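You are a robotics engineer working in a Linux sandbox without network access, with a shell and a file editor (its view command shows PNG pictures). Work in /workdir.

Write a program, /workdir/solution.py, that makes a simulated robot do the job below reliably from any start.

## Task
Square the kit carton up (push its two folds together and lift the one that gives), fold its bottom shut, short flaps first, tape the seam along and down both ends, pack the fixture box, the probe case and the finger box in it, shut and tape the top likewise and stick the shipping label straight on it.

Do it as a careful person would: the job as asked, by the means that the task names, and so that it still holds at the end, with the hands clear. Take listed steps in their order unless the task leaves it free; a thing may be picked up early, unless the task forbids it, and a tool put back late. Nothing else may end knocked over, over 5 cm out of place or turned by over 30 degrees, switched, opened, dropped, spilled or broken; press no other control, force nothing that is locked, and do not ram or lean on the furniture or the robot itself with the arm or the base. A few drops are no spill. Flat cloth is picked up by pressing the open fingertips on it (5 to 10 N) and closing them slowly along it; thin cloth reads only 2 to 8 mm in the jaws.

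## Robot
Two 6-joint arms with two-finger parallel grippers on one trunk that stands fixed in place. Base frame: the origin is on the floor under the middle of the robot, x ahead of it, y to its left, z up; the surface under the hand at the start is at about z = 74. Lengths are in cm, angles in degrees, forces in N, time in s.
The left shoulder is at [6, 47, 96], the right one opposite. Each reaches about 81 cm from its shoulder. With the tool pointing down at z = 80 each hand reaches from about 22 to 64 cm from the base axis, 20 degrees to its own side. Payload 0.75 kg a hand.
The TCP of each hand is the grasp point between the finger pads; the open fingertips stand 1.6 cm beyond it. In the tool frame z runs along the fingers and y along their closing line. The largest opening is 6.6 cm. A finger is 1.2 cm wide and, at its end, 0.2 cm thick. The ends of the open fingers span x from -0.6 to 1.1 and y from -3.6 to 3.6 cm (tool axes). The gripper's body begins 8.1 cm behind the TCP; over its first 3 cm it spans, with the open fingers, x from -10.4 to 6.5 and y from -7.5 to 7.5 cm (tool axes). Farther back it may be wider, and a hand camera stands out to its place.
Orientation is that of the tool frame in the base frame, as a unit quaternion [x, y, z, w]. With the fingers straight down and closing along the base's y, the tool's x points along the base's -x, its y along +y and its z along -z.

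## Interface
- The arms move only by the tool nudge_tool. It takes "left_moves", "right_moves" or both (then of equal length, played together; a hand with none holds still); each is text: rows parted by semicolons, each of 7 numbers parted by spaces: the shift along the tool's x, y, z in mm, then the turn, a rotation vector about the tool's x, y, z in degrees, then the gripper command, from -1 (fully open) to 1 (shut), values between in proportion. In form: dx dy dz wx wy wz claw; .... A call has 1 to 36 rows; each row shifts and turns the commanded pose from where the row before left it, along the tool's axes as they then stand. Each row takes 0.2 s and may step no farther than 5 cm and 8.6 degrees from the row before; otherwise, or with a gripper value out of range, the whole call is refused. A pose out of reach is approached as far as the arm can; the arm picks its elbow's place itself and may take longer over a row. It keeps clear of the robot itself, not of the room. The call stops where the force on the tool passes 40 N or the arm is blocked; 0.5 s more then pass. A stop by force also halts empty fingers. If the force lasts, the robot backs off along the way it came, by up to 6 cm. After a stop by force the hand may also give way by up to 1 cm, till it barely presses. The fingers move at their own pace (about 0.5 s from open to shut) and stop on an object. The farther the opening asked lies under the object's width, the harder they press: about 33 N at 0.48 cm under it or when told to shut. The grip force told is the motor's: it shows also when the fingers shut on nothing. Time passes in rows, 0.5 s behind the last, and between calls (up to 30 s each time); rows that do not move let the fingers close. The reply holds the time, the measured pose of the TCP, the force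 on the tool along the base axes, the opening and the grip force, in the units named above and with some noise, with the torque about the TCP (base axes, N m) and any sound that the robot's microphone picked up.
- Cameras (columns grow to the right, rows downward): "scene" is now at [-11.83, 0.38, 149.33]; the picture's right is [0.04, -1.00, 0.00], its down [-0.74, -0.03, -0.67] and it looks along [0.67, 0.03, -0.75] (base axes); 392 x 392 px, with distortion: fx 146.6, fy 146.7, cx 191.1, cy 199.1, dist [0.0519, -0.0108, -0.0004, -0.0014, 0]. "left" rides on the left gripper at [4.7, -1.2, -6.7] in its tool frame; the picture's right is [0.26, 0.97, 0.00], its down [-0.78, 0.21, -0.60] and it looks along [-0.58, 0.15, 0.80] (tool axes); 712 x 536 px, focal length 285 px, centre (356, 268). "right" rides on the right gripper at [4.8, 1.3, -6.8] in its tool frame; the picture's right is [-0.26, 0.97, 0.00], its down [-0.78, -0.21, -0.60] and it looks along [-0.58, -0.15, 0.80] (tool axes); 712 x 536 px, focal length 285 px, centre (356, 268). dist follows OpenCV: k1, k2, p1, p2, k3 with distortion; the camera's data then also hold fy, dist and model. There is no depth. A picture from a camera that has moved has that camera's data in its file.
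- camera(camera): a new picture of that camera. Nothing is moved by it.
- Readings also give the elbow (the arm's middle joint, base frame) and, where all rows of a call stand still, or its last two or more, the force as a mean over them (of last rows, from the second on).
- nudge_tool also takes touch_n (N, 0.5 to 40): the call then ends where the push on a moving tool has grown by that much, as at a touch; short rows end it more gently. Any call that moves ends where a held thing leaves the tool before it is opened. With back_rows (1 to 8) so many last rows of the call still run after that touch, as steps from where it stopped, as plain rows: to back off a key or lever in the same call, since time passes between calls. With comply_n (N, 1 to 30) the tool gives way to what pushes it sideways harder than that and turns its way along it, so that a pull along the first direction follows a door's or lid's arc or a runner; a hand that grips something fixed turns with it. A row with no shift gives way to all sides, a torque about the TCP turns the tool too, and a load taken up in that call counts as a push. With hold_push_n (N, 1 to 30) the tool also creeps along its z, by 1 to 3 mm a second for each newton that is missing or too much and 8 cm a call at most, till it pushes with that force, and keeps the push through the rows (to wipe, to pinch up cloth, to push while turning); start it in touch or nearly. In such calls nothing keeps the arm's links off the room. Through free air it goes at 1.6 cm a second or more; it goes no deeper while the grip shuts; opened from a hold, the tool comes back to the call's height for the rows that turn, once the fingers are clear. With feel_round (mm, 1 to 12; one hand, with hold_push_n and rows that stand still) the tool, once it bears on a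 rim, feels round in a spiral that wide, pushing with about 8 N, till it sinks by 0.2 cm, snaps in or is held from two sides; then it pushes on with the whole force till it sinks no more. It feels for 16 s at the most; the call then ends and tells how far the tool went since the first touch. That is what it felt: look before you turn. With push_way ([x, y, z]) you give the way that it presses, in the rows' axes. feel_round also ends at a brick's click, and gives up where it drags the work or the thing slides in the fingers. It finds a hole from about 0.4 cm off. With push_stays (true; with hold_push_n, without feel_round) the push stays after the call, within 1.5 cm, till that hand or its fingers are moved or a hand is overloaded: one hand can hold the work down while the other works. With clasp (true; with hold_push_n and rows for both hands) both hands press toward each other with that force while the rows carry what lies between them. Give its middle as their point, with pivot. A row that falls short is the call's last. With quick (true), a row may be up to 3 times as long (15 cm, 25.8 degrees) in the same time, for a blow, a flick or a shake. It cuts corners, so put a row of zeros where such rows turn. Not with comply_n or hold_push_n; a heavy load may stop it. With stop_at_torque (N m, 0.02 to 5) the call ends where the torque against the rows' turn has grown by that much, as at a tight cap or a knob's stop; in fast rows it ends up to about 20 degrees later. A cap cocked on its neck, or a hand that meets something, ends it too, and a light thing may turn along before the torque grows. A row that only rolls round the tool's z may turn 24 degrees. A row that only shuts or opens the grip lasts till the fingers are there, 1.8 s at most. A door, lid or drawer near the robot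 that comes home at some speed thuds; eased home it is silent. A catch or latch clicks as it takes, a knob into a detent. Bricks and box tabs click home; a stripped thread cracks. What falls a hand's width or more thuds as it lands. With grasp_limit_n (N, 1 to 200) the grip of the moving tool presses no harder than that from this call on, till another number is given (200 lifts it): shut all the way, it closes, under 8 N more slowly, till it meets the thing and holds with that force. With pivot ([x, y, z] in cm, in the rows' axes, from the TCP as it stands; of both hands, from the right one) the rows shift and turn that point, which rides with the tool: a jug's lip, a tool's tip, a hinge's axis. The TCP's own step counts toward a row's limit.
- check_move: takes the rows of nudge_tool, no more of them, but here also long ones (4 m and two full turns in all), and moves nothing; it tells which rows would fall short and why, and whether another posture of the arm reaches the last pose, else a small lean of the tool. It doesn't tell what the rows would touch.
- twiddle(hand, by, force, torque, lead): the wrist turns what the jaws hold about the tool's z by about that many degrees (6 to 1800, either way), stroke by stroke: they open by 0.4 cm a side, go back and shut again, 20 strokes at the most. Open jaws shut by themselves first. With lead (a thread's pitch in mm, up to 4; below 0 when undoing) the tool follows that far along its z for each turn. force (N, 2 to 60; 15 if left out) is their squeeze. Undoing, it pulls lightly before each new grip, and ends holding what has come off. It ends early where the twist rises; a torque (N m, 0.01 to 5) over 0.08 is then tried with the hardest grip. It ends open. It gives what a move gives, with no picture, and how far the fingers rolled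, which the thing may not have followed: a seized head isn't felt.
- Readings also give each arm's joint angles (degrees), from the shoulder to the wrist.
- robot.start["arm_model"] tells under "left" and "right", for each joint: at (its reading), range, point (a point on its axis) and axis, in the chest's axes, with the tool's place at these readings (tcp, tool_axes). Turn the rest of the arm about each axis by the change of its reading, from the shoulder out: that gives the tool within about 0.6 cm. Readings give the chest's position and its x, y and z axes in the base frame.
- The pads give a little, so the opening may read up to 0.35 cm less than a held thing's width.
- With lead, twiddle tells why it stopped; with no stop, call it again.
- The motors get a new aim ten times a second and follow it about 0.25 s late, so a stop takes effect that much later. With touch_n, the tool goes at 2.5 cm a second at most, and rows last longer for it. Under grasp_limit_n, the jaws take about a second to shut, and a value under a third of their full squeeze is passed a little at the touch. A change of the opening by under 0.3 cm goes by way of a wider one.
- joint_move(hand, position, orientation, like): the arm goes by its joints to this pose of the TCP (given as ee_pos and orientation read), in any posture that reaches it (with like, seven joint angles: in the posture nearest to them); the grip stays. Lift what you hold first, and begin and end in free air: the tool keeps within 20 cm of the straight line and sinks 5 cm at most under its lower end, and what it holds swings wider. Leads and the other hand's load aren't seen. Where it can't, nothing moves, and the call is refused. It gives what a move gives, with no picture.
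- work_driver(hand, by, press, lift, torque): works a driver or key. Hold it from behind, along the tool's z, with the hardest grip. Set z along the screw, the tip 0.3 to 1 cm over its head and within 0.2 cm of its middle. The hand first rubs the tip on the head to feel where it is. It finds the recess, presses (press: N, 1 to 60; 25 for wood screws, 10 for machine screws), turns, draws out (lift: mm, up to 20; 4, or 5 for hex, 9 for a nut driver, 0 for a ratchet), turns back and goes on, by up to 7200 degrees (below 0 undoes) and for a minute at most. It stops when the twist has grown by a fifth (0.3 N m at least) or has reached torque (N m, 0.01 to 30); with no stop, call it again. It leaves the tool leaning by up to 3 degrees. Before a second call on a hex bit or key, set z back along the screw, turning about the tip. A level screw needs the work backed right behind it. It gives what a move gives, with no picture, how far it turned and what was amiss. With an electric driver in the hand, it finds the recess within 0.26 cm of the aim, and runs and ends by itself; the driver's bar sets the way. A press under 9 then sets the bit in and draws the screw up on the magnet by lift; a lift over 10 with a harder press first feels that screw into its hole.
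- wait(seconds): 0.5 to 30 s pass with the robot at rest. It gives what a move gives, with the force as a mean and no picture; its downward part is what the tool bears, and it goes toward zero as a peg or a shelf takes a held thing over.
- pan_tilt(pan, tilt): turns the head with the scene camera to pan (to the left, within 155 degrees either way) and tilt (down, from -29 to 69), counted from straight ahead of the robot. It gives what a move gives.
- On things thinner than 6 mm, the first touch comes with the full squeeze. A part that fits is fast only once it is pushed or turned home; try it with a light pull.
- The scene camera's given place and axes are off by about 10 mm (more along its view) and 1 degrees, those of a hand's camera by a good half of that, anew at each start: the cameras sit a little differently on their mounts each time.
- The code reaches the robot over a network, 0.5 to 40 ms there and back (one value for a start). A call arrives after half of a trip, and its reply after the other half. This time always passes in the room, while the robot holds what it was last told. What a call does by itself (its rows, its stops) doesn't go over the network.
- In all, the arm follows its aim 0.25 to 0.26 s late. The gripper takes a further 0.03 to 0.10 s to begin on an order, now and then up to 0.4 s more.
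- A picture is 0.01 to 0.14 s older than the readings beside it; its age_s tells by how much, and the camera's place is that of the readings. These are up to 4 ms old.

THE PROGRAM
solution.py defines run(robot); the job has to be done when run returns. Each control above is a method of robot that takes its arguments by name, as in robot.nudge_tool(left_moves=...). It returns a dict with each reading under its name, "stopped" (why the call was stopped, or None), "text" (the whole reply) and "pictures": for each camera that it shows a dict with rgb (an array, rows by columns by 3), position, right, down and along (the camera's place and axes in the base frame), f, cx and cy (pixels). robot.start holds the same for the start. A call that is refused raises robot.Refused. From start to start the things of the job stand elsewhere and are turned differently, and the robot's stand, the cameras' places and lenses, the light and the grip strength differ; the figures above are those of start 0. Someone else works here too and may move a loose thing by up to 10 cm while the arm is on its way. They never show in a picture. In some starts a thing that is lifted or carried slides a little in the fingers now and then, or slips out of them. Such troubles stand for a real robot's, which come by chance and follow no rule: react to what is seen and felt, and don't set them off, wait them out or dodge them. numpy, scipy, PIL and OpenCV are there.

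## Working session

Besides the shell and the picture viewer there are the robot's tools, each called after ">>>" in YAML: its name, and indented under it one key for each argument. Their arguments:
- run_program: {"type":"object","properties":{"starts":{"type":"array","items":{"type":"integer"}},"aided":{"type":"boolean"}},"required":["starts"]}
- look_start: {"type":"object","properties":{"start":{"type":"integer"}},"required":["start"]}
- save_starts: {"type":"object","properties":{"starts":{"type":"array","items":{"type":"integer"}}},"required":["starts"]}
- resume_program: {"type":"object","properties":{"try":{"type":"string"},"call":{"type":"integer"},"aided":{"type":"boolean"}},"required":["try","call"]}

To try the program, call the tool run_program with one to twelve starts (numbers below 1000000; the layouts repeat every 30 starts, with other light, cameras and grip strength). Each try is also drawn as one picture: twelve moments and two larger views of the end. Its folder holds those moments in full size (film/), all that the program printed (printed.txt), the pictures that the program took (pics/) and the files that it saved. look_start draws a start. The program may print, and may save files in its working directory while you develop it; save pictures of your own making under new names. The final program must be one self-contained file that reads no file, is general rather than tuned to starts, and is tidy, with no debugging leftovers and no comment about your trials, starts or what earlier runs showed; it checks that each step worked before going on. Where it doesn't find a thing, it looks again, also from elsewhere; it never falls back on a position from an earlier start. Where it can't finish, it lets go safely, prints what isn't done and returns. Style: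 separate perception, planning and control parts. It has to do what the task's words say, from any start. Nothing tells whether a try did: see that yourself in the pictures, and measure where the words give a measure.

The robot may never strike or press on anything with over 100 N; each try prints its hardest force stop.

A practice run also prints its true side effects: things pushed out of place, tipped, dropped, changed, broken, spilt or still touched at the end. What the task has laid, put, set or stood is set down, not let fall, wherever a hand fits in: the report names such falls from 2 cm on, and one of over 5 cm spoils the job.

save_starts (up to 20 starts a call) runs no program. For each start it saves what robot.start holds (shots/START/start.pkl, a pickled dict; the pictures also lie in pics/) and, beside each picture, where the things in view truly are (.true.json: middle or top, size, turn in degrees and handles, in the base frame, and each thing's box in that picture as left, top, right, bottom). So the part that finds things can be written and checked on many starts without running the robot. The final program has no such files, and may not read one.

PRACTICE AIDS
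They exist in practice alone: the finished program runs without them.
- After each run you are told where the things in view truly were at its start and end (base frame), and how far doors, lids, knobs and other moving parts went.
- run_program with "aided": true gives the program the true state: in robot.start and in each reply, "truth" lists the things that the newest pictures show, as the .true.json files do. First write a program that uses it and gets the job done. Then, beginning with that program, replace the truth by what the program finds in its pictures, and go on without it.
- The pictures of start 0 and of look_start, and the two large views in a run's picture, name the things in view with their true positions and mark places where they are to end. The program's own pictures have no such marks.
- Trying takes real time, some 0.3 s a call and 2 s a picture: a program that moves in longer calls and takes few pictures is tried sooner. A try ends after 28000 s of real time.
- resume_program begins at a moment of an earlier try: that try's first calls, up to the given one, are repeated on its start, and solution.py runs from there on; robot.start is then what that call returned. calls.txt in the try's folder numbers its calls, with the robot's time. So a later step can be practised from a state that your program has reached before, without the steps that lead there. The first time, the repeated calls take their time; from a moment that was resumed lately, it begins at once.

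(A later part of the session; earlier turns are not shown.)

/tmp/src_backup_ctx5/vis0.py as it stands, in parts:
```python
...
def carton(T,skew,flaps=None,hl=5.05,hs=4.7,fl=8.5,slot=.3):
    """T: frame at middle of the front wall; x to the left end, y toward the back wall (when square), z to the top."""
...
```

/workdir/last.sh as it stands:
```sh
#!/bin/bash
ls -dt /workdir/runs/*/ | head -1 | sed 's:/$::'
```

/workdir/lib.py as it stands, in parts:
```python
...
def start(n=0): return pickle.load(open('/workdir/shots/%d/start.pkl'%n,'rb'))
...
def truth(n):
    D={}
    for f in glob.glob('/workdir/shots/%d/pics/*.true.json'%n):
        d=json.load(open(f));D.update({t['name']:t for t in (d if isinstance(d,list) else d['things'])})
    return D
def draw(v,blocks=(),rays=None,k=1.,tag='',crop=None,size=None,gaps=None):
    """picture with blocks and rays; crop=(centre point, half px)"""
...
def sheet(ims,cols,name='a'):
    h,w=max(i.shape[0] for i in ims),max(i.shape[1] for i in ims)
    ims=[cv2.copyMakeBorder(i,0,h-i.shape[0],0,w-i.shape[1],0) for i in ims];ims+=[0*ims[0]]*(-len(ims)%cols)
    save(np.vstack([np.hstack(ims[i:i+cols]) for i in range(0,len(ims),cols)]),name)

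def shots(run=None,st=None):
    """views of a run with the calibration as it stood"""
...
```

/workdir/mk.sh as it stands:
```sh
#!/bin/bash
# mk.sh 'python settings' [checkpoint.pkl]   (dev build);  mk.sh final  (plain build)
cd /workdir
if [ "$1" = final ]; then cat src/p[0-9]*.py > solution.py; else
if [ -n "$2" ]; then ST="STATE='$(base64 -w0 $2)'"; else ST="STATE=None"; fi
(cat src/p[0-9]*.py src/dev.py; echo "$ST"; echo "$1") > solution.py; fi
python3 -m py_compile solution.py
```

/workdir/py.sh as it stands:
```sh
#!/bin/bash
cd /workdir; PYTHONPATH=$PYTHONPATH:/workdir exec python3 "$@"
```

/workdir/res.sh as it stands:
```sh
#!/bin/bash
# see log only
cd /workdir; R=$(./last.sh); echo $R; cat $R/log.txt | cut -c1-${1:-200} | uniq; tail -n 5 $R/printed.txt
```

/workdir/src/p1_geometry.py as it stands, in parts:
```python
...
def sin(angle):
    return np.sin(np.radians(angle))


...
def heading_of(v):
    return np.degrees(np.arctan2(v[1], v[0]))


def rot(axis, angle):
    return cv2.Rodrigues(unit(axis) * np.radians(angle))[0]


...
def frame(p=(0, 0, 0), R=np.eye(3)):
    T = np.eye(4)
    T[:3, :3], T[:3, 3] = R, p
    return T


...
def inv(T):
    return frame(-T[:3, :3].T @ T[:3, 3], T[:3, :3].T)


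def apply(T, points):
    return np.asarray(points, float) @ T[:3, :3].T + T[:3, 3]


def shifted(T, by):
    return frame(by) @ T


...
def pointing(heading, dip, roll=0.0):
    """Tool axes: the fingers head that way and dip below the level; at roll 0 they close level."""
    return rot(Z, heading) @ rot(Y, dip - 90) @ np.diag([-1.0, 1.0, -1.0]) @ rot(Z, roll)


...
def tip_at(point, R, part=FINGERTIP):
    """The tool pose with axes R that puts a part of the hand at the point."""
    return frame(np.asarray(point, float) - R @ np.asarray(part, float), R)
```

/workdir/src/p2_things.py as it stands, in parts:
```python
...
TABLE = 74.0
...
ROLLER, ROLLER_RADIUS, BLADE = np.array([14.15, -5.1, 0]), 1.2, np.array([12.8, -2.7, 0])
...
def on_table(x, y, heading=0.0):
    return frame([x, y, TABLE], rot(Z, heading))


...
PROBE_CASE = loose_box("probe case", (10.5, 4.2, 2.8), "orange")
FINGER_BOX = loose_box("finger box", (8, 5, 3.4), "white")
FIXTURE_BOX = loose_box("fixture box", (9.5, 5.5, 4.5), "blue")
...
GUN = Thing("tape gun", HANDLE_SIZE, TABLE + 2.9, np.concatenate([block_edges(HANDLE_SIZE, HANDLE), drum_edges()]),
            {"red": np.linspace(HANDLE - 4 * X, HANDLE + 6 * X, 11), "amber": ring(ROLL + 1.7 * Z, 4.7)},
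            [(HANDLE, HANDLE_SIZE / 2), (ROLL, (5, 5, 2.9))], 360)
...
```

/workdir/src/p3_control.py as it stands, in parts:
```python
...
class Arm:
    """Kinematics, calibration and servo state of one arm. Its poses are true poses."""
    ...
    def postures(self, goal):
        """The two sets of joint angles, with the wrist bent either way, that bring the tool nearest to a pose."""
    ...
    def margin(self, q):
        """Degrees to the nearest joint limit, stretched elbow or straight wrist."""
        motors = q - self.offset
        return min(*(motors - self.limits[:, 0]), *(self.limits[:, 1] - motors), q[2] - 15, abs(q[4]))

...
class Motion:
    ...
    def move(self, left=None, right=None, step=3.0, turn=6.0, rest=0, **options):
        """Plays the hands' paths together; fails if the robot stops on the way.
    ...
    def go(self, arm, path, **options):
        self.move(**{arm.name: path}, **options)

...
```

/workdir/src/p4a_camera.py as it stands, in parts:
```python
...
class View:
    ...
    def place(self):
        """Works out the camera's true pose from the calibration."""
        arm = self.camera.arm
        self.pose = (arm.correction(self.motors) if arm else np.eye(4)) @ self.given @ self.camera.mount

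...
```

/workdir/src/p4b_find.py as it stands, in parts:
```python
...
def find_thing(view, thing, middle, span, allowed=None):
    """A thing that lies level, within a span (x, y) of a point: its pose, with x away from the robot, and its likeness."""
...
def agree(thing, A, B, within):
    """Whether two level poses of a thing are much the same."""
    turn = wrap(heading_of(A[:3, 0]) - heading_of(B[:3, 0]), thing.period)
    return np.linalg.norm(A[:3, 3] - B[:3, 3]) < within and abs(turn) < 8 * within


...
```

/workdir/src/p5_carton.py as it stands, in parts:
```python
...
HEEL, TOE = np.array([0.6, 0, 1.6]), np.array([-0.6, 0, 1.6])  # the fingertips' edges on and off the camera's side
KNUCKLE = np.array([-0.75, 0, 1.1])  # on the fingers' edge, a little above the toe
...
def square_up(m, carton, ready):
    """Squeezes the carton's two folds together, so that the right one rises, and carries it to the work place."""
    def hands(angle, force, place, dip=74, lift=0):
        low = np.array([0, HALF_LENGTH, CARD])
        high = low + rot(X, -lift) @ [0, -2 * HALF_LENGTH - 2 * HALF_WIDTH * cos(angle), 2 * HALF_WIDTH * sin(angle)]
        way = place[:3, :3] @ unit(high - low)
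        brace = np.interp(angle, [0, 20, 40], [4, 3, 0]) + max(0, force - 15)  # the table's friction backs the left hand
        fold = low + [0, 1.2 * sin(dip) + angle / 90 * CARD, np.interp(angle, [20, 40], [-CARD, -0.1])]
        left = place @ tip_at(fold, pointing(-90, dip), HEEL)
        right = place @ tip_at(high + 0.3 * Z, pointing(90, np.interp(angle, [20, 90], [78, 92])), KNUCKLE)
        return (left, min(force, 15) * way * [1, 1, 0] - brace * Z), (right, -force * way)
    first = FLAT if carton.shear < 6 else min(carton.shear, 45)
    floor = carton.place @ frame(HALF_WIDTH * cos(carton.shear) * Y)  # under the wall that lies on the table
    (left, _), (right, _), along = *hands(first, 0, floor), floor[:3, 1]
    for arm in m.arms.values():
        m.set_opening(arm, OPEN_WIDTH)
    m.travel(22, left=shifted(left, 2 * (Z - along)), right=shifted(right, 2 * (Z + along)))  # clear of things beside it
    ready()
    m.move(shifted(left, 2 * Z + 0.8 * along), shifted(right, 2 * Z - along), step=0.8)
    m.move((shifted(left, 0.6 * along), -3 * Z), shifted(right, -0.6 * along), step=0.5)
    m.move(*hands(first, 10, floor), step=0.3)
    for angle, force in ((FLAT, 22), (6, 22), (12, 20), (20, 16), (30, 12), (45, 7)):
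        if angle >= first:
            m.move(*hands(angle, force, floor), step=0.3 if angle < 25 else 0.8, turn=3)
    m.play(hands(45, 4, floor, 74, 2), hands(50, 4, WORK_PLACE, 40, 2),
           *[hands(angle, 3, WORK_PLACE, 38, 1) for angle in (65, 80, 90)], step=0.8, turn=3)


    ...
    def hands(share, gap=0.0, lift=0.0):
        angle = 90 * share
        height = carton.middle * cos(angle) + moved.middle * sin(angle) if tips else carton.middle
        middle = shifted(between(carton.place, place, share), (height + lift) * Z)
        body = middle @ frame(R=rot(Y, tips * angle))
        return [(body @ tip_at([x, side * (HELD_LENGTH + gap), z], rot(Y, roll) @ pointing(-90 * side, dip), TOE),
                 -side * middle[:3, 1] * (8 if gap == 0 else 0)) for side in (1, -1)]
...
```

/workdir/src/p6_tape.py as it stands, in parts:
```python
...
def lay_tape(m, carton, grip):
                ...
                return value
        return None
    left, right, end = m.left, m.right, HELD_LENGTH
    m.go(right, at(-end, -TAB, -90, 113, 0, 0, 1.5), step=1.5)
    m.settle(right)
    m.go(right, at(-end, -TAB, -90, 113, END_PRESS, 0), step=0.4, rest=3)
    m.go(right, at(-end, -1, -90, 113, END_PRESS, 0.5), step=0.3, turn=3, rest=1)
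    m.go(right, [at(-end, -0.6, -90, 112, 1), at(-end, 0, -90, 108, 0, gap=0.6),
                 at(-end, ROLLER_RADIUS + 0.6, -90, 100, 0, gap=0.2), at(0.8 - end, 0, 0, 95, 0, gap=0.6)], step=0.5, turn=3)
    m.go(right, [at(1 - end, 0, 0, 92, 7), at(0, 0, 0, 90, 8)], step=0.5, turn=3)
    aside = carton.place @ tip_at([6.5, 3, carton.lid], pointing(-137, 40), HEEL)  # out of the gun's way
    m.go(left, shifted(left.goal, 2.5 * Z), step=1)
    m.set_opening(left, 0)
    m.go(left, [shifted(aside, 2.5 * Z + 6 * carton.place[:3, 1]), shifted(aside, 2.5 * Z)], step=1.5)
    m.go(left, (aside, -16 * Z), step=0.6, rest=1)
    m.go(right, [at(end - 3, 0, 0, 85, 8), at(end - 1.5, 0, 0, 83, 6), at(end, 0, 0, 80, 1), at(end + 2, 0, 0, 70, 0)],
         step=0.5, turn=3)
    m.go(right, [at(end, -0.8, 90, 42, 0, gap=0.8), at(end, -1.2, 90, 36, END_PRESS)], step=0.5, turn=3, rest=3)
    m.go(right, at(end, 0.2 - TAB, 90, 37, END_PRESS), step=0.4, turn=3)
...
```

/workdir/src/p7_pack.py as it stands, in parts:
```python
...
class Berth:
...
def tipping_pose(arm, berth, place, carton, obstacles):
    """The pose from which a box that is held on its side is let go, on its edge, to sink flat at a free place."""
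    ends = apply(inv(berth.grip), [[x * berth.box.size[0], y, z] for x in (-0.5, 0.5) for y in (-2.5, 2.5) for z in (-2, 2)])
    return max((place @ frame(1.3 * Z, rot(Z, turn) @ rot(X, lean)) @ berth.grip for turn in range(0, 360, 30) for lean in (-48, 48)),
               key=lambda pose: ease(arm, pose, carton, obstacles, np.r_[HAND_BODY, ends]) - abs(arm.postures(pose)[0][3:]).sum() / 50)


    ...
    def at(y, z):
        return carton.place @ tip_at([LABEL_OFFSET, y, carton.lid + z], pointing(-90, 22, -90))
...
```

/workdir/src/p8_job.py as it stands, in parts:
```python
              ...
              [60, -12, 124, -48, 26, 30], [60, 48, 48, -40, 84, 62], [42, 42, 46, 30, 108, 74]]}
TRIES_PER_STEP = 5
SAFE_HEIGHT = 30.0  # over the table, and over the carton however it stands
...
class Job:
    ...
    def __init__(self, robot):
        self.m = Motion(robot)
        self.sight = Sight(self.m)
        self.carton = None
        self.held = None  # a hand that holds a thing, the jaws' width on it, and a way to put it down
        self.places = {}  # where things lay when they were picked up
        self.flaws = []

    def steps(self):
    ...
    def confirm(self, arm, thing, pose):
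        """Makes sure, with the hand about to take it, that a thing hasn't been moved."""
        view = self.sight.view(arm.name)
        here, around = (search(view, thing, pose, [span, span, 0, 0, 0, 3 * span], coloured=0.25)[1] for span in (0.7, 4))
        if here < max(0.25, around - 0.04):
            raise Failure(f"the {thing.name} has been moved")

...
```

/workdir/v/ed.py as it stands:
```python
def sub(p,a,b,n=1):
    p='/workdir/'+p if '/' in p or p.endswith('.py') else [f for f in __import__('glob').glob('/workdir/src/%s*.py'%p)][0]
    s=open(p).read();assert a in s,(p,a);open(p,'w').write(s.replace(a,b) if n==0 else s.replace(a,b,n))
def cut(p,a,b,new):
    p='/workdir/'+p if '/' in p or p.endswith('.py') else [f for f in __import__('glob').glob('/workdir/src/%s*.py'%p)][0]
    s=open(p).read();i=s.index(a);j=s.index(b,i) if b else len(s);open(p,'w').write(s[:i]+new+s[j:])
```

```bash
cd /workdir; ./res.sh 150 | head -30
```

```text
/workdir/runs/083_start9
STEP 1 square the carton up call 38 t=0
  #42 fit 1 0.97 scene [0.01 0.04]
     #44 square_up ([46.7, 25.6, 75.4], -162.0, 0) (array([43.2, 22.3, 77.5]), 'w6.6') (array([ 43.2, -22.5,  78. ]), 'w6.6')
     #46 square_up ([46.6, 26.0, 75.4], -164.0, 0) (array([43.3, 22. , 75.8]), 'w6.6') (array([ 43.5, -22.1,  76.3]), 'w6.6')
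     #48 square_up ([46.6, 26.0, 75.4], -164.0, 0) (array([43.3, 21.5, 75.8]), 'w6.6') (array([ 43.2, -20.7,  76.4]), 'w6.6')
     #50 square_up ([46.6, 26.0, 75.4], -164.0, 0) (array([43.3, 21.5, 75.7]), 'w6.6') (array([ 43.5, -20.7,  76.5]), 'w6.6')
     #52 square_up ([46.6, 26.0, 75.4], -164.0, 0) (array([43.3, 21.5, 75.7]), 'w6.6') (array([ 43.5, -20.6,  77.4]), 'w6.6')
     #54 square_up ([46.6, 26.0, 75.4], -164.0, 0) (array([43.3, 21.5, 75.7]), 'w6.6') (array([ 43.6, -20.4,  79.3]), 'w6.6')
     #56 square_up ([46.6, 26.0, 75.4], -164.0, 0) (array([43.4, 21.5, 75.7]), 'w6.6') (array([ 43.6, -19.8,  81.6]), 'w6.6')
     #58 square_up ([46.6, 26.0, 75.4], -164.0, 0) (array([43.4, 21.4, 75.7]), 'w6.6') (array([ 43.5, -18.6,  84.2]), 'w6.6')
     #60 square_up ([46.6, 26.0, 75.4], -164.0, 0) (array([43.3, 21.5, 75.8]), 'w6.6') (array([ 43.2, -15.9,  87.7]), 'w6.6')
     #62 square_up ([46.6, 26.0, 75.4], -164.0, 0) (array([43.2, 21.5, 75.8]), 'w6.6') (array([ 43.1, -15.7,  88.7]), 'w6.6')
   AUDIT #64 left body z 74.9
     #65 square_up ([46.6, 26.0, 75.4], -164.0, 0) (array([44.9,  7.6, 75.9]), 'w6.6') (array([ 44.8, -29. ,  89.6]), 'w6.6')
   AUDIT #67 left body z 74.6
     #68 square_up ([46.6, 26.0, 75.4], -164.0, 0) (array([44.8,  7.9, 75.7]), 'w6.6') (array([ 44.9, -25.7,  91.5]), 'w6.6')
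   AUDIT #70 left body z 74.6
     #71 square_up ([46.6, 26.0, 75.4], -164.0, 0) (array([44.8,  7.9, 75.7]), 'w6.6') (array([ 45. , -21.5,  92.7]), 'w6.6')
   AUDIT #73 left body z 74.6
     #74 square_up ([46.6, 26.0, 75.4], -164.0, 0) (array([44.8,  7.9, 75.7]), 'w6.6') (array([ 44.9, -18.3,  93. ]), 'w6.6')
   AUDIT #78 left body z 74.6
  #100 fit 2 0.98 (44.6 -6.3) -0.2 t0 sh81 [ 1 -1 2 43] [0 0 0 1] | bb=-5 lw=81 rb=40 [44.2 -6.3 82.8]
END before 2 call 100
calls 100 t 154.1 cpu 3
```

```bash
cd /workdir; cat > t1.py <<'E'
from lib import *
def finger(w=6.6):
    P=[]
    for z in np.linspace(1.6,-3.5,18):
        x0,x1,t=[np.interp(-z,[-1.6,1,3.5],a) for a in ([-.6,-1.5,-2.4],[.6,1.4,2.1],[.2,.9,1.6])]
        P+=[[x,s*(w/2+y),z] for x in (x0,x1) for y in (0,t) for s in (-1,1)]
    return np.array(P)
F=finger()
def gap(pose,T):
    g=[]
    for b in (PROBE_CASE,FIXTURE_BOX,FINGER_BOX):
        t=T[b.name];p=apply(inv(frame(t['centre'],rot(Z,t['yaw'])))@pose,F);g.append((abs(p)-b.size/2).max(1).min())
    return min(g)
for n in range(30):
    T=truth(n);c=T['kit carton'];fl=on_table(*c['centre'][:2],c['yaw']+90)
    def left(dip,off,x=0): return fl@tip_at([x,12+1.2*sin(dip)+off,0],pointing(-90,dip),HEEL)
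    def right(off): return fl@tip_at([0,-29-off,1.2],pointing(90,78),KNUCKLE)
    o=[gap(left(*a),T) for a in ((74,.7),(74,0),(88,.6),(88,0))]+[gap(right(.9),T)]
    a=Arm('left',start(n))
    if min(o)<1 or a.margin(a.postures(left(88,.6))[0])<8: print(n,np.round(o,1),'margin %.0f'%a.margin(a.postures(left(88,.6))[0]))
E
./py.sh t1.py
```

```text
1 [4.3 4.2 4.2 4.2 0.1] margin 29
5 [4.6 5.3 5.8 6.4 0.9] margin 22
7 [ 9.6 10.1 10.4 10.7 -1.3] margin 5
9 [-0.6 -0.2 -0.1  0.3  2.8] margin 33
10 [0.2 0.9 1.4 2.  0.9] margin 35
11 [0.1 0.3 0.5 0.7 4.2] margin 37
14 [-0.   0.5  1.   1.5  3.2] margin 34
15 [0.3 0.3 0.5 0.9 4.3] margin 27
18 [ 5.3  5.9  6.1  6.3 -1.2] margin 29
19 [ 1.2  1.7  2.2  2.7 -0.6] margin 22
22 [0.6 1.1 1.4 1.9 4.8] margin 22
26 [0.6 0.7 0.9 1.  4.5] margin 33
29 [0.9 1.2 1.6 2.  5.3] margin 33
```

```bash
cd /workdir; cat > e.py <<'E'
from ed import *
sub('p5','''    (left, _), (right, _), along = *hands(first, 0, floor), floor[:3, 1]
''','''    (left, _), (right, _), along = *hands(first, 0, floor, 86), floor[:3, 1]
''')
sub('p5','''    m.move(shifted(left, 2 * Z + 0.8 * along),''','''    m.move(shifted(left, 2 * Z + 0.7 * along),''')
sub('p5','''    m.move(*hands(first, 10, floor), step=0.3)
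''','''    m.move(*hands(first, 10, floor), step=0.3, turn=2)
''')
E
PYTHONPATH=v python3 e.py; ./mk.sh 'SNAP={"set_box_down","pick_box"};SHOOT=("left","right");TRIES=1' runs/082_start9/ck_8.pkl
```

```text
(no output)
```

>>> resume_program:
  try: "082_start9"
  call: 275
  aided: true

```text
start 9: the program ran to its end; ended at 601 s after 50 calls; force stops 0; side effects: none; picture: runs/084_start9/film.png
truly, at the start (base frame, cm): kit carton middle [43.0, 8.5, 74.2], turned -90.0 degrees; fixture box middle [34.2, 31.4, 76.2], turned 97.0 degrees; kit carton inside top [38.5, 8.5, 82.8], turned -90.0 degrees; probe case middle [46.7, 25.4, 75.4], turned -162.0 degrees; finger box middle [32.1, -30.0, 75.7], turned -98.0 degrees; shipping label middle [55.8, 38.9, 81.5], turned -90.0 degrees; kit carton back bottom flap middle [33.6, -8.5, 75.2], turned to 0.0 degrees (shut 90.0, open 0.0); kit carton back wall middle [43.0, -8.5, 75.2], turned to 178.0 degrees (shut 90.0, open 0.0); kit carton front bottom flap middle [33.6, 8.5, 74.2], turned to 0.0 degrees (shut 90.0, open 0.0); kit carton left bottom flap middle [34.0, 12.0, 74.9], turned to 0.0 degrees (shut 90.0, open 0.0); label feeder middle [58.4, 38.9, 77.7], turned -90.0 degrees; kit carton left wall middle [43.0, 12.0, 74.9], turned to 2.0 degrees (shut 90.0, open 0.0); kit carton back top flap middle [52.4, -8.5, 75.2], turned to 0.0 degrees (shut 90.0, open 0.0); kit carton front top flap middle [52.4, 8.5, 74.2], turned to 0.0 degrees (shut 90.0, open 0.0); kit carton left top flap middle [52.0, 12.0, 74.9], turned to 0.0 degrees (shut 90.0, open 0.0)
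truly, at the end (base frame, cm): kit carton middle [45.2, -2.6, 79.2], turned -94.0 degrees; fixture box middle [34.2, 31.4, 76.2], turned 97.0 degrees; probe case middle [47.5, 22.7, 76.1], turned -170.0 degrees; finger box middle [32.1, -30.0, 75.7], turned -98.0 degrees; shipping label middle [55.8, 38.9, 81.5], turned -90.0 degrees; label feeder middle [58.4, 38.9, 77.7], turned -90.0 degrees; kit carton left wall middle [37.4, 9.8, 79.2], turned to 87.7 degrees (shut 90.0, open 0.0); kit carton left top flap middle [37.4, 9.8, 88.2], turned to -0.0 degrees (shut 90.0, open 0.0); kit carton right top flap middle [35.7, -14.5, 88.2], turned to 0.1 degrees (shut 90.0, open 0.0); kit carton left bottom flap middle [37.2, 5.5, 74.6], turned to 89.9 degrees (shut 90.0, open 0.0); kit carton right wall middle [35.7, -14.5, 79.2], turned to 87.7 degrees (shut 90.0, open 0.0); kit carton back top flap middle [26.8, -2.0, 88.5], turned to -14.9 degrees (shut 90.0, open 0.0); kit carton front bottom flap middle [40.9, -2.3, 74.2], turned to 90.2 degrees (shut 90.0, open 0.0); kit carton front top flap middle [46.4, -2.7, 88.5], turned to -15.4 degrees (shut 90.0, open 0.0); kit carton back bottom flap middle [32.2, -2.4, 74.2], turned to 90.1 degrees (shut 90.0, open 0.0); kit carton right bottom flap middle [35.8, -10.2, 74.6], turned to 89.9 degrees (shut 90.0, open 0.0)
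truly, parts that move: kit carton back bottom flap turns from 90 (shut) to 0 (open) degrees: 0 at the start, -4.7 to 90.3 on the way, 90.1 at the end; kit carton back wall turns from 90 (shut) to 0 (open) degrees: 178 at the start, 87.9 to 178 on the way, 92.3 at the end; kit carton front bottom flap turns from 90 (shut) to 0 (open) degrees: 0 at the start, -1.4 to 90.4 on the way, 90.2 at the end; kit carton left bottom flap turns from 90 (shut) to 0 (open) degrees: 0 at the start, 0 to 172 on the way, 89.9 at the end; kit carton left wall turns from 90 (shut) to 0 (open) degrees: 2 at the start, 2 to 92.1 on the way, 87.7 at the end; kit carton back top flap turns from 90 (shut) to 0 (open) degrees: 0 at the start, -36.2 to 5 on the way, -14.9 at the end; kit carton front top flap turns from 90 (shut) to 0 (open) degrees: 0 at the start, -37.1 to 1.3 on the way, -15.4 at the end; kit carton left top flap turns from 90 (shut) to 0 (open) degrees: 0 at the start, 0 to 0 on the way, -0 at the end
```

```bash
cd /workdir; ./res.sh 150 | head -30;  cat > t1.py <<'E'
from lib import *
V=[v for v in shots() if v.camera.arm and v.camera.arm.name=='left'][-8:]
sheet([draw(v,k=.45,tag=v.n) for v in V],4)
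E
./py.sh t1.py
```

```text
/workdir/runs/084_start9
STEP 8 pack the probe case call 275 t=0
  #285 see probe case scene 0.70 [48.  25.1 75.4] 12 t0 | ([46.9, 24.7, 76.1], -169.0, 90)
  #290 see probe case hand 0.49 [48.2 25.7 75.4] 12 t0 | ([46.9, 24.7, 76.1], -169.0, 90)
  #290 see probe case hand 0.64 [47.3 24.6 76.1] 12 t0 | ([46.9, 24.7, 76.1], -169.0, 90)
  #294 see probe case hand 0.52 [47.3 25.4 76.1] 11 t0 | ([46.9, 24.7, 76.1], -169.0, 90)
  #294 see probe case hand 0.51 [47.3 25.4 76.1] 11 t0 | ([46.9, 24.7, 76.1], -169.0, 90)
     #297 pick_box ([46.9, 24.7, 76.1], -169.0, 90) (array([47.1, 24.8, 81.1]), 'w6.6')
     #300 pick_box ([46.9, 24.7, 76.1], -169.0, 90) (array([47.1, 24.9, 77. ]), 'w6.6')
     #303 pick_box ([46.8, 24.9, 76.1], -169.0, 90) (array([47.1, 24.8, 77. ]), 'w2.7')
     #306 pick_box ([46.7, 24.9, 77.7], -169.0, 91) (array([46.9, 24.8, 78.6]), 'w2.7')
     #309 set_box_down ([46.8, 24.9, 80.8], -169.0, 90) (array([47.1, 24.7, 81.7]), 'w2.7')
     #316 set_box_down ([46.6, 24.7, 80.0], -169.0, 42) (array([46.7, 25.3, 80.6]), 'w2.7')
     #319 set_box_down ([46.9, 24.5, 77.8], -170.0, 42) (array([47.1, 25.1, 78.4]), 'w2.7')
     #322 set_box_down ([47.5, 22.7, 76.1], -170.0, 90) (array([47. , 25.1, 78.4]), 'w3.7')
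     #325 set_box_down ([47.5, 22.7, 76.1], -170.0, 90) (array([45.6, 28. , 80.8]), 'w3.7')
FAIL the probe case lay on its side, and had to be tipped over first
     #325 l p[45.6 28. 80.8] e[ 0. -0. 0.2] 0d F[ 4 -2 -5] w3.7 r p[ 29.9 -30. 101.9] e[-0.3 0.1 -0. ] 0d F[3 1 1] w6.5 | bb=90 bt=-15 fb=90 ft=-15 lb
calls 325 t 600.5 cpu 11
```

View /workdir/v/a.png

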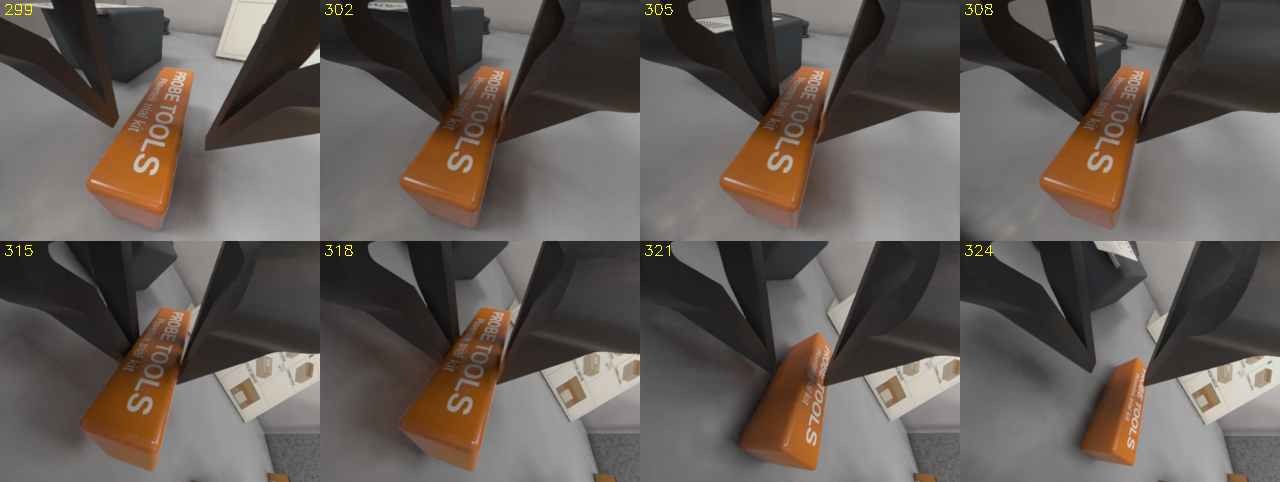

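```bash
cd /workdir; cat > e.py <<'E'
from ed import *
sub('p7','''    return max((place @ frame(1.3 * Z, rot(Z, turn) @ rot(X, lean)) @ berth.grip for turn in range(0, 360, 30) for lean in (-48, 48)),
''','''    middle = shifted(place, (TABLE + 0.75 * berth.box.size[2] - place[2, 3]) * Z)
    return max((middle @ frame(R=rot(Z, turn) @ rot(X, lean)) @ berth.grip for turn in range(0, 360, 30) for lean in (-48, 48)),
''')
sub('p8','TRIES_PER_STEP = 5','TRIES_PER_STEP = 8')
sub('p8','''        """Makes sure, with the hand about to take it, that a thing hasn't been moved."""
''','''        """Makes sure, with the hand about to take it, that a thing hasn't been moved. A doubt holds till it is found there again."""
        if thing in self.doubted and agree(thing, self.doubted.pop(thing), pose, 1):
            return
''')
sub('p8','''        if here < max(0.25, around - 0.04):
''','''        if here < max(0.25, around - 0.06):
            self.doubted[thing] = pose
''')
sub('p8','coloured=0.25)[1]','coloured=0.15)[1]')
sub('p8','''        self.flaws = []
''','''        self.doubted = {}  # where things were expected, but not seen
        self.flaws = []
''')
E
PYTHONPATH=v python3 e.py; cat v/later.py; sed -n '156,166p' runs/082_start6/calls.txt | cut -c1-220; ls runs/082_start6
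```

```text
_p=Job.pack;F=[]
def _pack(self,berth):
    if not F:
        F.append(1);self.m.robot.n=N
        for a in self.m.arms.values(): self.m.jump(a,a.angles)
        self.places[FIXTURE_BOX]=frame([39.5,33.4,76.25],rot(Z,88));self.locate_carton()
    _p(self,berth)
Job.pack=_pack
156 309.6 s camera
157 312.3 s nudge_tool
158 314.2 s nudge_tool
159 317.4 s nudge_tool
160 322.5 s nudge_tool
161 328.7 s nudge_tool
162 330.5 s nudge_tool
163 333.6 s nudge_tool
164 335.3 s nudge_tool
165 343.1 s nudge_tool
166 345.4 s nudge_tool
calls.txt
ck_0.pkl
ck_1.pkl
ck_10.pkl
ck_11.pkl
ck_12.pkl
ck_13.pkl
ck_14.pkl
ck_15.pkl
ck_16.pkl
ck_2.pkl
ck_3.pkl
ck_4.pkl
ck_5.pkl
ck_6.pkl
ck_7.pkl
ck_8.pkl
ck_9.pkl
ck_t.pkl
film
film.png
log.txt
pics
pics.pkl
printed.txt
solution.py
```

```bash
cd /workdir; ./mk.sh 'VERBOSE={"gun"};TRIES=1
def return_gun(*a): raise Done' runs/082_start6/ck_4.pkl
```

```text
(no output)
```

>>> resume_program:
  try: "082_start6"
  call: 110
  aided: true

```text
start 6: the program ran to its end; ended at 381 s after 73 calls; force stops 0; side effects: pk gun is still touched; picture: runs/085_start6/film.png
truly, at the start (base frame, cm): kit carton middle [48.0, -1.5, 74.2], turned -90.0 degrees; fixture box middle [36.8, 32.4, 76.2], turned 82.0 degrees; kit carton inside top [43.5, -1.5, 82.8], turned -90.0 degrees; probe case middle [48.6, 26.2, 75.4], turned -110.0 degrees; finger box middle [35.6, -42.4, 75.7], turned -61.0 degrees; shipping label middle [59.6, 26.5, 81.5], turned -79.0 degrees; kit carton left bottom flap middle [39.0, 2.0, 74.9], turned to 0.0 degrees (shut 90.0, open 0.0); kit carton left wall middle [48.0, 2.0, 74.9], turned to 2.0 degrees (shut 90.0, open 0.0); kit carton front bottom flap middle [38.6, -1.5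, 74.2], turned to 0.0 degrees (shut 90.0, open 0.0); label feeder middle [62.2, 27.0, 77.7], turned -79.0 degrees; kit carton left top flap middle [57.0, 2.0, 74.9], turned to 0.0 degrees (shut 90.0, open 0.0); kit carton back bottom flap middle [38.6, -18.5, 75.2], turned to 0.0 degrees (shut 90.0, open 0.0); kit carton front top flap middle [57.4, -1.5, 74.2], turned to 0.0 degrees (shut 90.0, open 0.0); kit carton back wall middle [48.0, -18.5, 75.2], turned to 178.0 degrees (shut 90.0, open 0.0)
truly, at the end (base frame, cm): kit carton middle [25.5, 1.7, 87.6], turned -56.0 degrees; fixture box middle [36.8, 32.4, 76.2], turned 82.0 degrees; kit carton inside top [32.7, 6.5, 92.1], turned -56.0 degrees; probe case middle [48.6, 26.2, 75.4], turned -110.0 degrees; finger box middle [35.6, -42.4, 75.7], turned -61.0 degrees; shipping label middle [59.6, 26.5, 81.5], turned -79.0 degrees; kit carton right bottom flap middle [37.4, -0.2, 92.2], turned to 92.0 degrees (shut 90.0, open 0.0); red tape gun middle [49.9, -22.5, 110.2], turned -137.0 degrees; kit carton right wall middle [39.6, -3.9, 87.6], turned to 87.7 degrees (shut 90.0, open 0.0); kit carton back bottom flap middle [36.7, 8.4, 92.7], turned to 89.9 degrees (shut 90.0, open 0.0); kit carton front bottom flap middle [29.0, 4.1, 92.7], turned to 90.4 degrees (shut 90.0, open 0.0); kit carton back wall middle [40.2, 10.8, 87.6], turned to 92.3 degrees (shut 90.0, open 0.0); kit carton left bottom flap middle [28.3, 12.7, 91.9], turned to 95.3 degrees (shut 90.0, open 0.0); kit carton front top flap middle [25.4, 1.6, 78.3], turned to -0.8 degrees (shut 90.0, open 0.0); kit carton left wall middle [26.1, 16.4, 87.6], turned to 87.7 degrees (shut 90.0, open 0.0); kit carton left top flap middle [26.1, 16.3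, 78.7], turned to 1.3 degrees (shut 90.0, open 0.0)
truly, parts that move: kit carton left bottom flap turns from 90 (shut) to 0 (open) degrees: 0 at the start, 0 to 172 on the way, 95.3 at the end; kit carton left wall turns from 90 (shut) to 0 (open) degrees: 2 at the start, 2 to 92.1 on the way, 87.7 at the end; kit carton front bottom flap turns from 90 (shut) to 0 (open) degrees: 0 at the start, -1.4 to 90.5 on the way, 90.4 at the end; kit carton left top flap turns from 90 (shut) to 0 (open) degrees: 0 at the start, 0 to 1.3 on the way, 1.3 at the end; kit carton back bottom flap turns from 90 (shut) to 0 (open) degrees: 0 at the start, -4.3 to 90.4 on the way, 89.9 at the end; kit carton front top flap turns from 90 (shut) to 0 (open) degrees: 0 at the start, -3.5 to 8.4 on the way, -0.8 at the end; kit carton back wall turns from 90 (shut) to 0 (open) degrees: 178 at the start, 87.9 to 178 on the way, 92.3 at the end; kit carton back top flap turns from 90 (shut) to 0 (open) degrees: 0 at the start, -0.1 to 4.8 on the way, 1.3 at the end
```

```bash
cd /workdir; ./res.sh 170 | grep -v "see tape"; ./mk.sh 'VERBOSE={"gun"};TRIES=1
def return_gun(*a): raise Done' runs/082_start8/ck_4.pkl
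```

```text
/workdir/runs/085_start6
STEP 4 shut and tape the bottom call 110 t=0
  #118 fit 1 0.98 scene [-0.29 -0.01]
  #126 fit 1 0.94 (37.8 -10.4) 52.1 t1 sh88 [90 90 92 92] [-1 1 2 0] | bb=90 bt=2 fb=90 lb=92 lw=88 rb=92 [ 37.4 -10.3  87.6]
     #155 F[-1.1  0.9  1.3] w2.15 true[-14.5 -25.    3. ] t85 sw-36
     #157 F[-0.6  0.3 -0.6] w2.15 true[  0.8 -16.    4.1] t100 sw-1
     #158 F[-0.3  0.2 -0.5] w2.15 true[  0.7 -16.1   4. ] t100 sw-1
     #159 F[ 1.  -0.1 -0.1] w2.15 true[  0.2 -16.    4. ] t100 sw0
  held [-0.18 -0.    0.05] [ 0.    0.29 -0.  ]
  CK t call 160 grip 23.8
     #162 F[ 1.1 -0.2 -0.4] w2.15 nom[ -0.2 -15.1  -4.5] t113 true[  0.2 -15.   -4.7] t113 sw0
   #163 ! heard: rip
     #163 F[ 3.7  6.5 -3.4] w2.31 nom[ -0.8 -11.9  -3.2] t120 true[ -0.6 -13.6  -4.9] t114 sw1
   #164 ! heard: rip, rip
     #164 F[ 4.5  6.3 -3.6] w2.31 nom[ -0.9 -11.7   0.6] t121 true[ -0.4 -13.4  -1.1] t115 sw1
     #165 F[ 2.2  2.4 -2.5] w2.21 nom[ -0.3 -12.2   1.7] t96 true[  0.1 -12.9   1.1] t95 sw0
   #166 ! heard: rip
     #166 F[ 1.6  9.6 -3.2] w3.24 nom[-1.6 -6.4 -0.6] t85 true[ -1.2 -13.6  -1. ] t68 sw6
   AUDIT #170 arms 2.5 apart
   #170 ! heard: snap
     #171 F[ 2.2  0.4 -0.7] w2.16 nom[-0.2 15.3  1.1] t72 true[-13.4   1.1  -0.4] t73 sw5
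     #172 F[ 1.4  0.2 -0.6] w2.16 nom[-0.6 10.2  0.3] t30 true[-14.2  -5.   -0.7] t31 sw8
     #173 F[ 1.   0.4 -0.9] w2.16 nom[-0.5 10.  -2.4] t31 true[-14.1  -5.2  -3.3] t31 sw8
     #174 F[ 0.6  0.3 -0.5] w2.16 nom[-0.4  9.2 -2.4] t35 true[-14.5  -5.6  -3.4] t36 sw9
     #175 F[ 1.5  0.2 -1.3] w2.16 nom[-0.5  8.9 -2.3] t39 true[-14.9  -5.7  -3.5] t40 sw10
     #176 F[ 1.9  0.1 -1.3] w2.16 nom[-0.6  8.6 -2.4] t42 true[-14.9  -6.   -3.7] t44 sw10
     #177 F[ 1.2  0.2 -0.3] w2.16 nom[-0.4  8.5 -2.6] t46 true[-15.2  -6.1  -3.7] t47 sw11
     #178 F[1.  0.3 0.3] w2.16 nom[-0.5  8.4 -2.8] t50 true[-15.1  -6.1  -4. ] t51 sw11
     #179 F[ 1.6  0.2 -1.3] w2.16 nom[-0.5  8.3 -3. ] t53 true[-15.5  -6.   -4.3] t54 sw12
     #180 F[ 1.3  0.1 -1.3] w2.16 nom[-0.4  8.3 -3.1] t57 true[-15.3  -6.   -4.4] t58 sw11
   AUDIT #181 arms 2.3 apart
     #181 F[ 1.6  0.8 -0.3] w2.16 nom[-0.2 14.6  3.9] t70 true[-14.6   0.6   2.4] t71 sw8
     #182 F[-0.1  0.7  0.8] w2.16 nom[ -0.3 -12.3   4.8] t90 true[-14.  -26.    3.2] t90 sw7
calls 183 t 381.4 cpu 19
```

>>> resume_program:
  try: "082_start8"
  call: 115
  aided: true

```text
start 8: the program ran to its end; ended at 373 s after 64 calls; force stops 0; side effects: pk gun is still touched; picture: runs/086_start8/film.png
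truly, at the start (base frame, cm): kit carton middle [48.0, 3.5, 74.2], turned -90.0 degrees; fixture box middle [35.9, 26.4, 76.2], turned -101.0 degrees; kit carton inside top [43.5, 3.5, 82.8], turned -90.0 degrees; probe case middle [46.9, 32.0, 75.4], turned -60.0 degrees; finger box middle [34.9, -33.8, 75.7], turned -106.0 degrees; shipping label middle [58.9, 26.4, 81.5], turned -114.0 degrees; kit carton back bottom flap middle [38.6, -13.5, 75.2], turned to 0.0 degrees (shut 90.0, open 0.0); label feeder middle [61.2, 25.4, 77.7], turned -114.0 degrees; kit carton front bottom flap middle [38.6, 3.5, 74.2], turned to 0.0 degrees (shut 90.0, open 0.0); kit carton left bottom flap middle [39.0, 7.0, 74.9], turned to 0.0 degrees (shut 90.0, open 0.0); kit carton left wall middle [48.0, 7.0, 74.9], turned to 2.0 degrees (shut 90.0, open 0.0); kit carton back wall middle [48.0, -13.5, 75.2], turned to 178.0 degrees (shut 90.0, open 0.0); kit carton left top flap middle [57.0, 7.0, 74.9], turned to 0.0 degrees (shut 90.0, open 0.0); kit carton front top flap middle [57.4, 3.5, 74.2], turned to 0.0 degrees (shut 90.0, open 0.0); kit carton back top flap middle [57.4, -13.5, 75.2], turned to 0.0 degrees (shut 90.0, open 0.0)
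truly, at the end (base frame, cm): kit carton middle [32.3, -16.8, 87.6], turned -38.0 degrees; fixture box middle [35.9, 26.4, 76.2], turned -101.0 degrees; kit carton inside top [37.7, -10.0, 92.1], turned -38.0 degrees; probe case middle [46.9, 32.0, 75.4], turned -60.0 degrees; finger box middle [34.9, -33.8, 75.7], turned -106.0 degrees; shipping label middle [58.9, 26.4, 81.5], turned -114.0 degrees; kit carton back bottom flap middle [40.9, -7.0, 92.7], turned to 90.3 degrees (shut 90.0, open 0.0); red tape gun middle [51.7, -20.5, 111.7], turned 116.0 degrees; kit carton left bottom flap middle [31.7, -5.5, 92.2], turned to 92.1 degrees (shut 90.0, open 0.0); kit carton back wall middle [43.6, -3.6, 87.6], turned to 92.3 degrees (shut 90.0, open 0.0); kit carton front bottom flap middle [35.0, -13.5, 92.7], turned to 90.3 degrees (shut 90.0, open 0.0); kit carton left wall middle [28.4, -2.7, 87.6], turned to 87.7 degrees (shut 90.0, open 0.0); kit carton left top flap middle [28.4, -2.7, 78.7], turned to 0.0 degrees (shut 90.0, open 0.0); kit carton front top flap middle [32.3, -16.9, 78.3], turned to -0.5 degrees (shut 90.0, open 0.0); label feeder middle [61.2, 25.4, 77.7], turned -114.0 degrees; leaflet middle [79.4, -7.4, 87.3], turned -98.0 degrees
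truly, parts that move: kit carton back bottom flap turns from 90 (shut) to 0 (open) degrees: 0 at the start, -5 to 90.3 on the way, 90.3 at the end; kit carton front bottom flap turns from 90 (shut) to 0 (open) degrees: 0 at the start, -1.4 to 90.4 on the way, 90.3 at the end; kit carton left bottom flap turns from 90 (shut) to 0 (open) degrees: 0 at the start, 0 to 172 on the way, 92.1 at the end; kit carton left wall turns from 90 (shut) to 0 (open) degrees: 2 at the start, 2 to 92.1 on the way, 87.7 at the end; kit carton back wall turns from 90 (shut) to 0 (open) degrees: 178 at the start, 87.9 to 178 on the way, 92.3 at the end; kit carton left top flap turns from 90 (shut) to 0 (open) degrees: 0 at the start, 0 to 0 on the way, 0 at the end; kit carton front top flap turns from 90 (shut) to 0 (open) degrees: 0 at the start, -3.7 to 1.4 on the way, -0.5 at the end; kit carton back top flap turns from 90 (shut) to 0 (open) degrees: 0 at the start, 0 to 6.1 on the way, 3.3 at the end
```

```bash
cd /workdir; ./res.sh 170 | grep -v "see tape\|AUDIT"
```

```text
/workdir/runs/086_start8
STEP 4 shut and tape the bottom call 115 t=0
  #121 fit 1 0.98 scene [-0.23  0.04]
  #129 fit 1 0.95 (38.2 -10.0) 52.2 t1 sh87 [90 90 92 92] [-1 1 1 1] | bb=90 bt=4 fb=90 ft=-1 lb=92 lw=88 rb=92 [ 38.  -10.   87.7]
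     #152 F[-0.5  0.3 -0.6] w2.16 true[-13.2 -24.5   2.2] t76 sw-30
     #154 F[ 0.1 -0.3  0. ] w2.16 true[  1.5 -16.    3.7] t99 sw-2
     #155 F[-1.2 -0.   1.6] w2.16 true[  1.3 -16.1   3. ] t99 sw-2
     #156 F[-0.6  0.2  0.4] w2.16 true[  1.3 -16.    3.5] t99 sw-2
  held [ 0.28  0.   -0.42] [-0.    1.67 -0.  ]
  CK t call 157 grip 30.0
     #159 F[-0.   0.6 -0.8] w2.16 nom[  0.1 -15.3  -4. ] t113 true[  0.4 -15.6  -4.4] t111 sw-1
     #160 F[ 0.2 -0.7  0.6] w2.16 nom[ -0.  -14.8  -4.3] t113 true[  0.4 -15.   -4.6] t112 sw-1
     #161 F[ 1.5  0.2 -1.9] w2.16 nom[ -0.2 -15.1  -4.5] t114 true[  0.1 -15.3  -4.9] t112 sw-1
     #162 F[-0.6 -0.7  3.6] w2.16 nom[ -0.  -15.   -4.9] t113 true[  0.1 -15.3  -5.3] t111 sw0
     #163 F[-0.   0.2  0. ] w2.16 nom[ -0.  -15.2  -4.6] t113 true[  0.2 -15.5  -5. ] t111 sw-1
   #164 ! heard: rip
     #164 F[ 2.9  6.7 -3.5] w2.28 nom[ -0.6 -11.9  -2.8] t120 true[ -0.2 -13.6  -4.2] t114 sw-0
   #165 ! heard: rip, rip
     #165 F[ 2.8  6.5 -2.8] w2.28 nom[ -0.6 -11.7   0.7] t120 true[ -0.2 -13.5  -0.8] t114 sw-0
     #166 F[ 0.4 -0.2 -2.1] w2.18 nom[  0.3 -10.5   2.1] t97 true[  0.8 -11.1   1.7] t95 sw-1
   #167 ! heard: rip, rip, rip, rip
     #167 F[  1.5   1.2 -11.5] w2.18 nom[-0.  -0.5  1.6] t89 true[ 0.2 -0.7  1.2] t88 sw-2
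   #171 ! heard: rip, rip, rip, rip
     #172 F[ 0.1 -0.3 -1. ] w2.18 nom[-0.1 15.5  1.3] t72 true[ 0.2 15.3  1. ] t72 sw-1
   #173 ! heard: rip
     #173 F[ 1.4 -6.3  0. ] w2.27 nom[-0.5 12.6 -0. ] t32 true[-0.  13.6 -1.6] t38 sw-1
   #174 ! heard: rip
     #174 F[ 0.9 -6.9 -1.8] w2.27 nom[-0.4 12.6 -3.1] t32 true[-0.  13.6 -4.6] t38 sw-1
     #175 F[ 1.4 -7.7 -1.3] w2.27 nom[-0.5 12.5 -2.9] t38 true[-0.  13.6 -4.3] t43 sw-2
   #176 ! heard: snap
     #176 F[ 1.8 -7.9 -2.2] w2.27 nom[-0.5 12.4 -2.8] t41 true[-0.1 13.5 -4.2] t46 sw-2
     #177 F[-1.7  0.2  3.1] w2.25 nom[-0.  14.7  3.9] t70 true[ 0.6 16.   3.2] t74 sw-2
     #178 F[ 1.6  0.3 -2.5] w2.22 nom[ -0.1 -12.5   5.2] t90 true[  0.3 -11.4   5. ] t93 sw-1
calls 179 t 372.6 cpu 10
```

```bash
cd /workdir; cat > e.py <<'E'
from ed import *
sub('p6','''                 at(-end, ROLLER_RADIUS + 0.6, -90, 100, 0, gap=0.2), at(0.8 - end, 0, 0, 95, 0, gap=0.6)], step=0.5, turn=3)
    m.go(right, [at(1 - end, 0, 0, 92, 7), at(0, 0, 0, 90, 8)], step=0.5, turn=3)
''','''                 at(-end, ROLLER_RADIUS + 1.3, -90, 100, 0, gap=0.2), at(1.2 - end, 0, 0, 95, 0, gap=1.3)], step=0.5, turn=3)
    m.go(right, [at(1.3 - end, 0, 0, 94, 1), at(1.4 - end, 0, 0, 92, 7), at(0, 0, 0, 90, 8)], step=0.5, turn=3)
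''')
E
PYTHONPATH=v python3 e.py; cat > t1.py <<'E'
from lib import *
V=shots('runs/082_start2');by={v.n:v for v in V};ims=[]
MIR=np.array([1,-1,1])
F=replace(GUN,edges=GUN.edges*MIR,spots={k:s*MIR for k,s in GUN.spots.items()})
for n in (564,568,587,592,494):
    v=by[n];t=v.T['red tape gun']
    r=[find_thing(v,th,[43,-26,76.9],(21,30),v.carton.spares) for th in (GUN,F)]
    print(n,t['centre'],t['yaw'],[(p[:3,3].round(1),round(heading_of(p[:3,0])),round(s,2)) for p,s in r])
    ims.append(draw(v,[],crop=(np.array(t['centre']),60 if n==564 else 200),size=300,tag=n))
sheet(ims,5)
E
./py.sh t1.py
```

```text
564 [40.8, -30.8, 76.7] 24.0 [(array([ 43.4, -24. ,  76.9]), 30, np.float64(0.31)), (array([ 43.3, -23.8,  76.9]), 44, np.float64(0.27))]
568 [40.8, -30.8, 76.7] 24.0 [(array([ 40.6, -31. ,  76.9]), -1, np.float64(0.31)), (array([ 40.5, -30.8,  76.9]), 24, np.float64(0.38))]
587 [40.8, -30.8, 76.7] 23.0 [(array([ 40.8, -31.5,  76.9]), 8, np.float64(0.29)), (array([ 40.5, -30.8,  76.9]), 24, np.float64(0.49))]
592 [40.8, -30.8, 76.7] 23.0 [(array([ 40.8, -31.3,  76.9]), 4, np.float64(0.29)), (array([ 40.6, -30.8,  76.9]), 22, np.float64(0.38))]
494 [51.0, -38.5, 76.9] 32.0 [(array([ 50.8, -38.4,  76.9]), 32, np.float64(0.67)), (array([ 50.7, -38.2,  76.9]), 57, np.float64(0.49))]
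```

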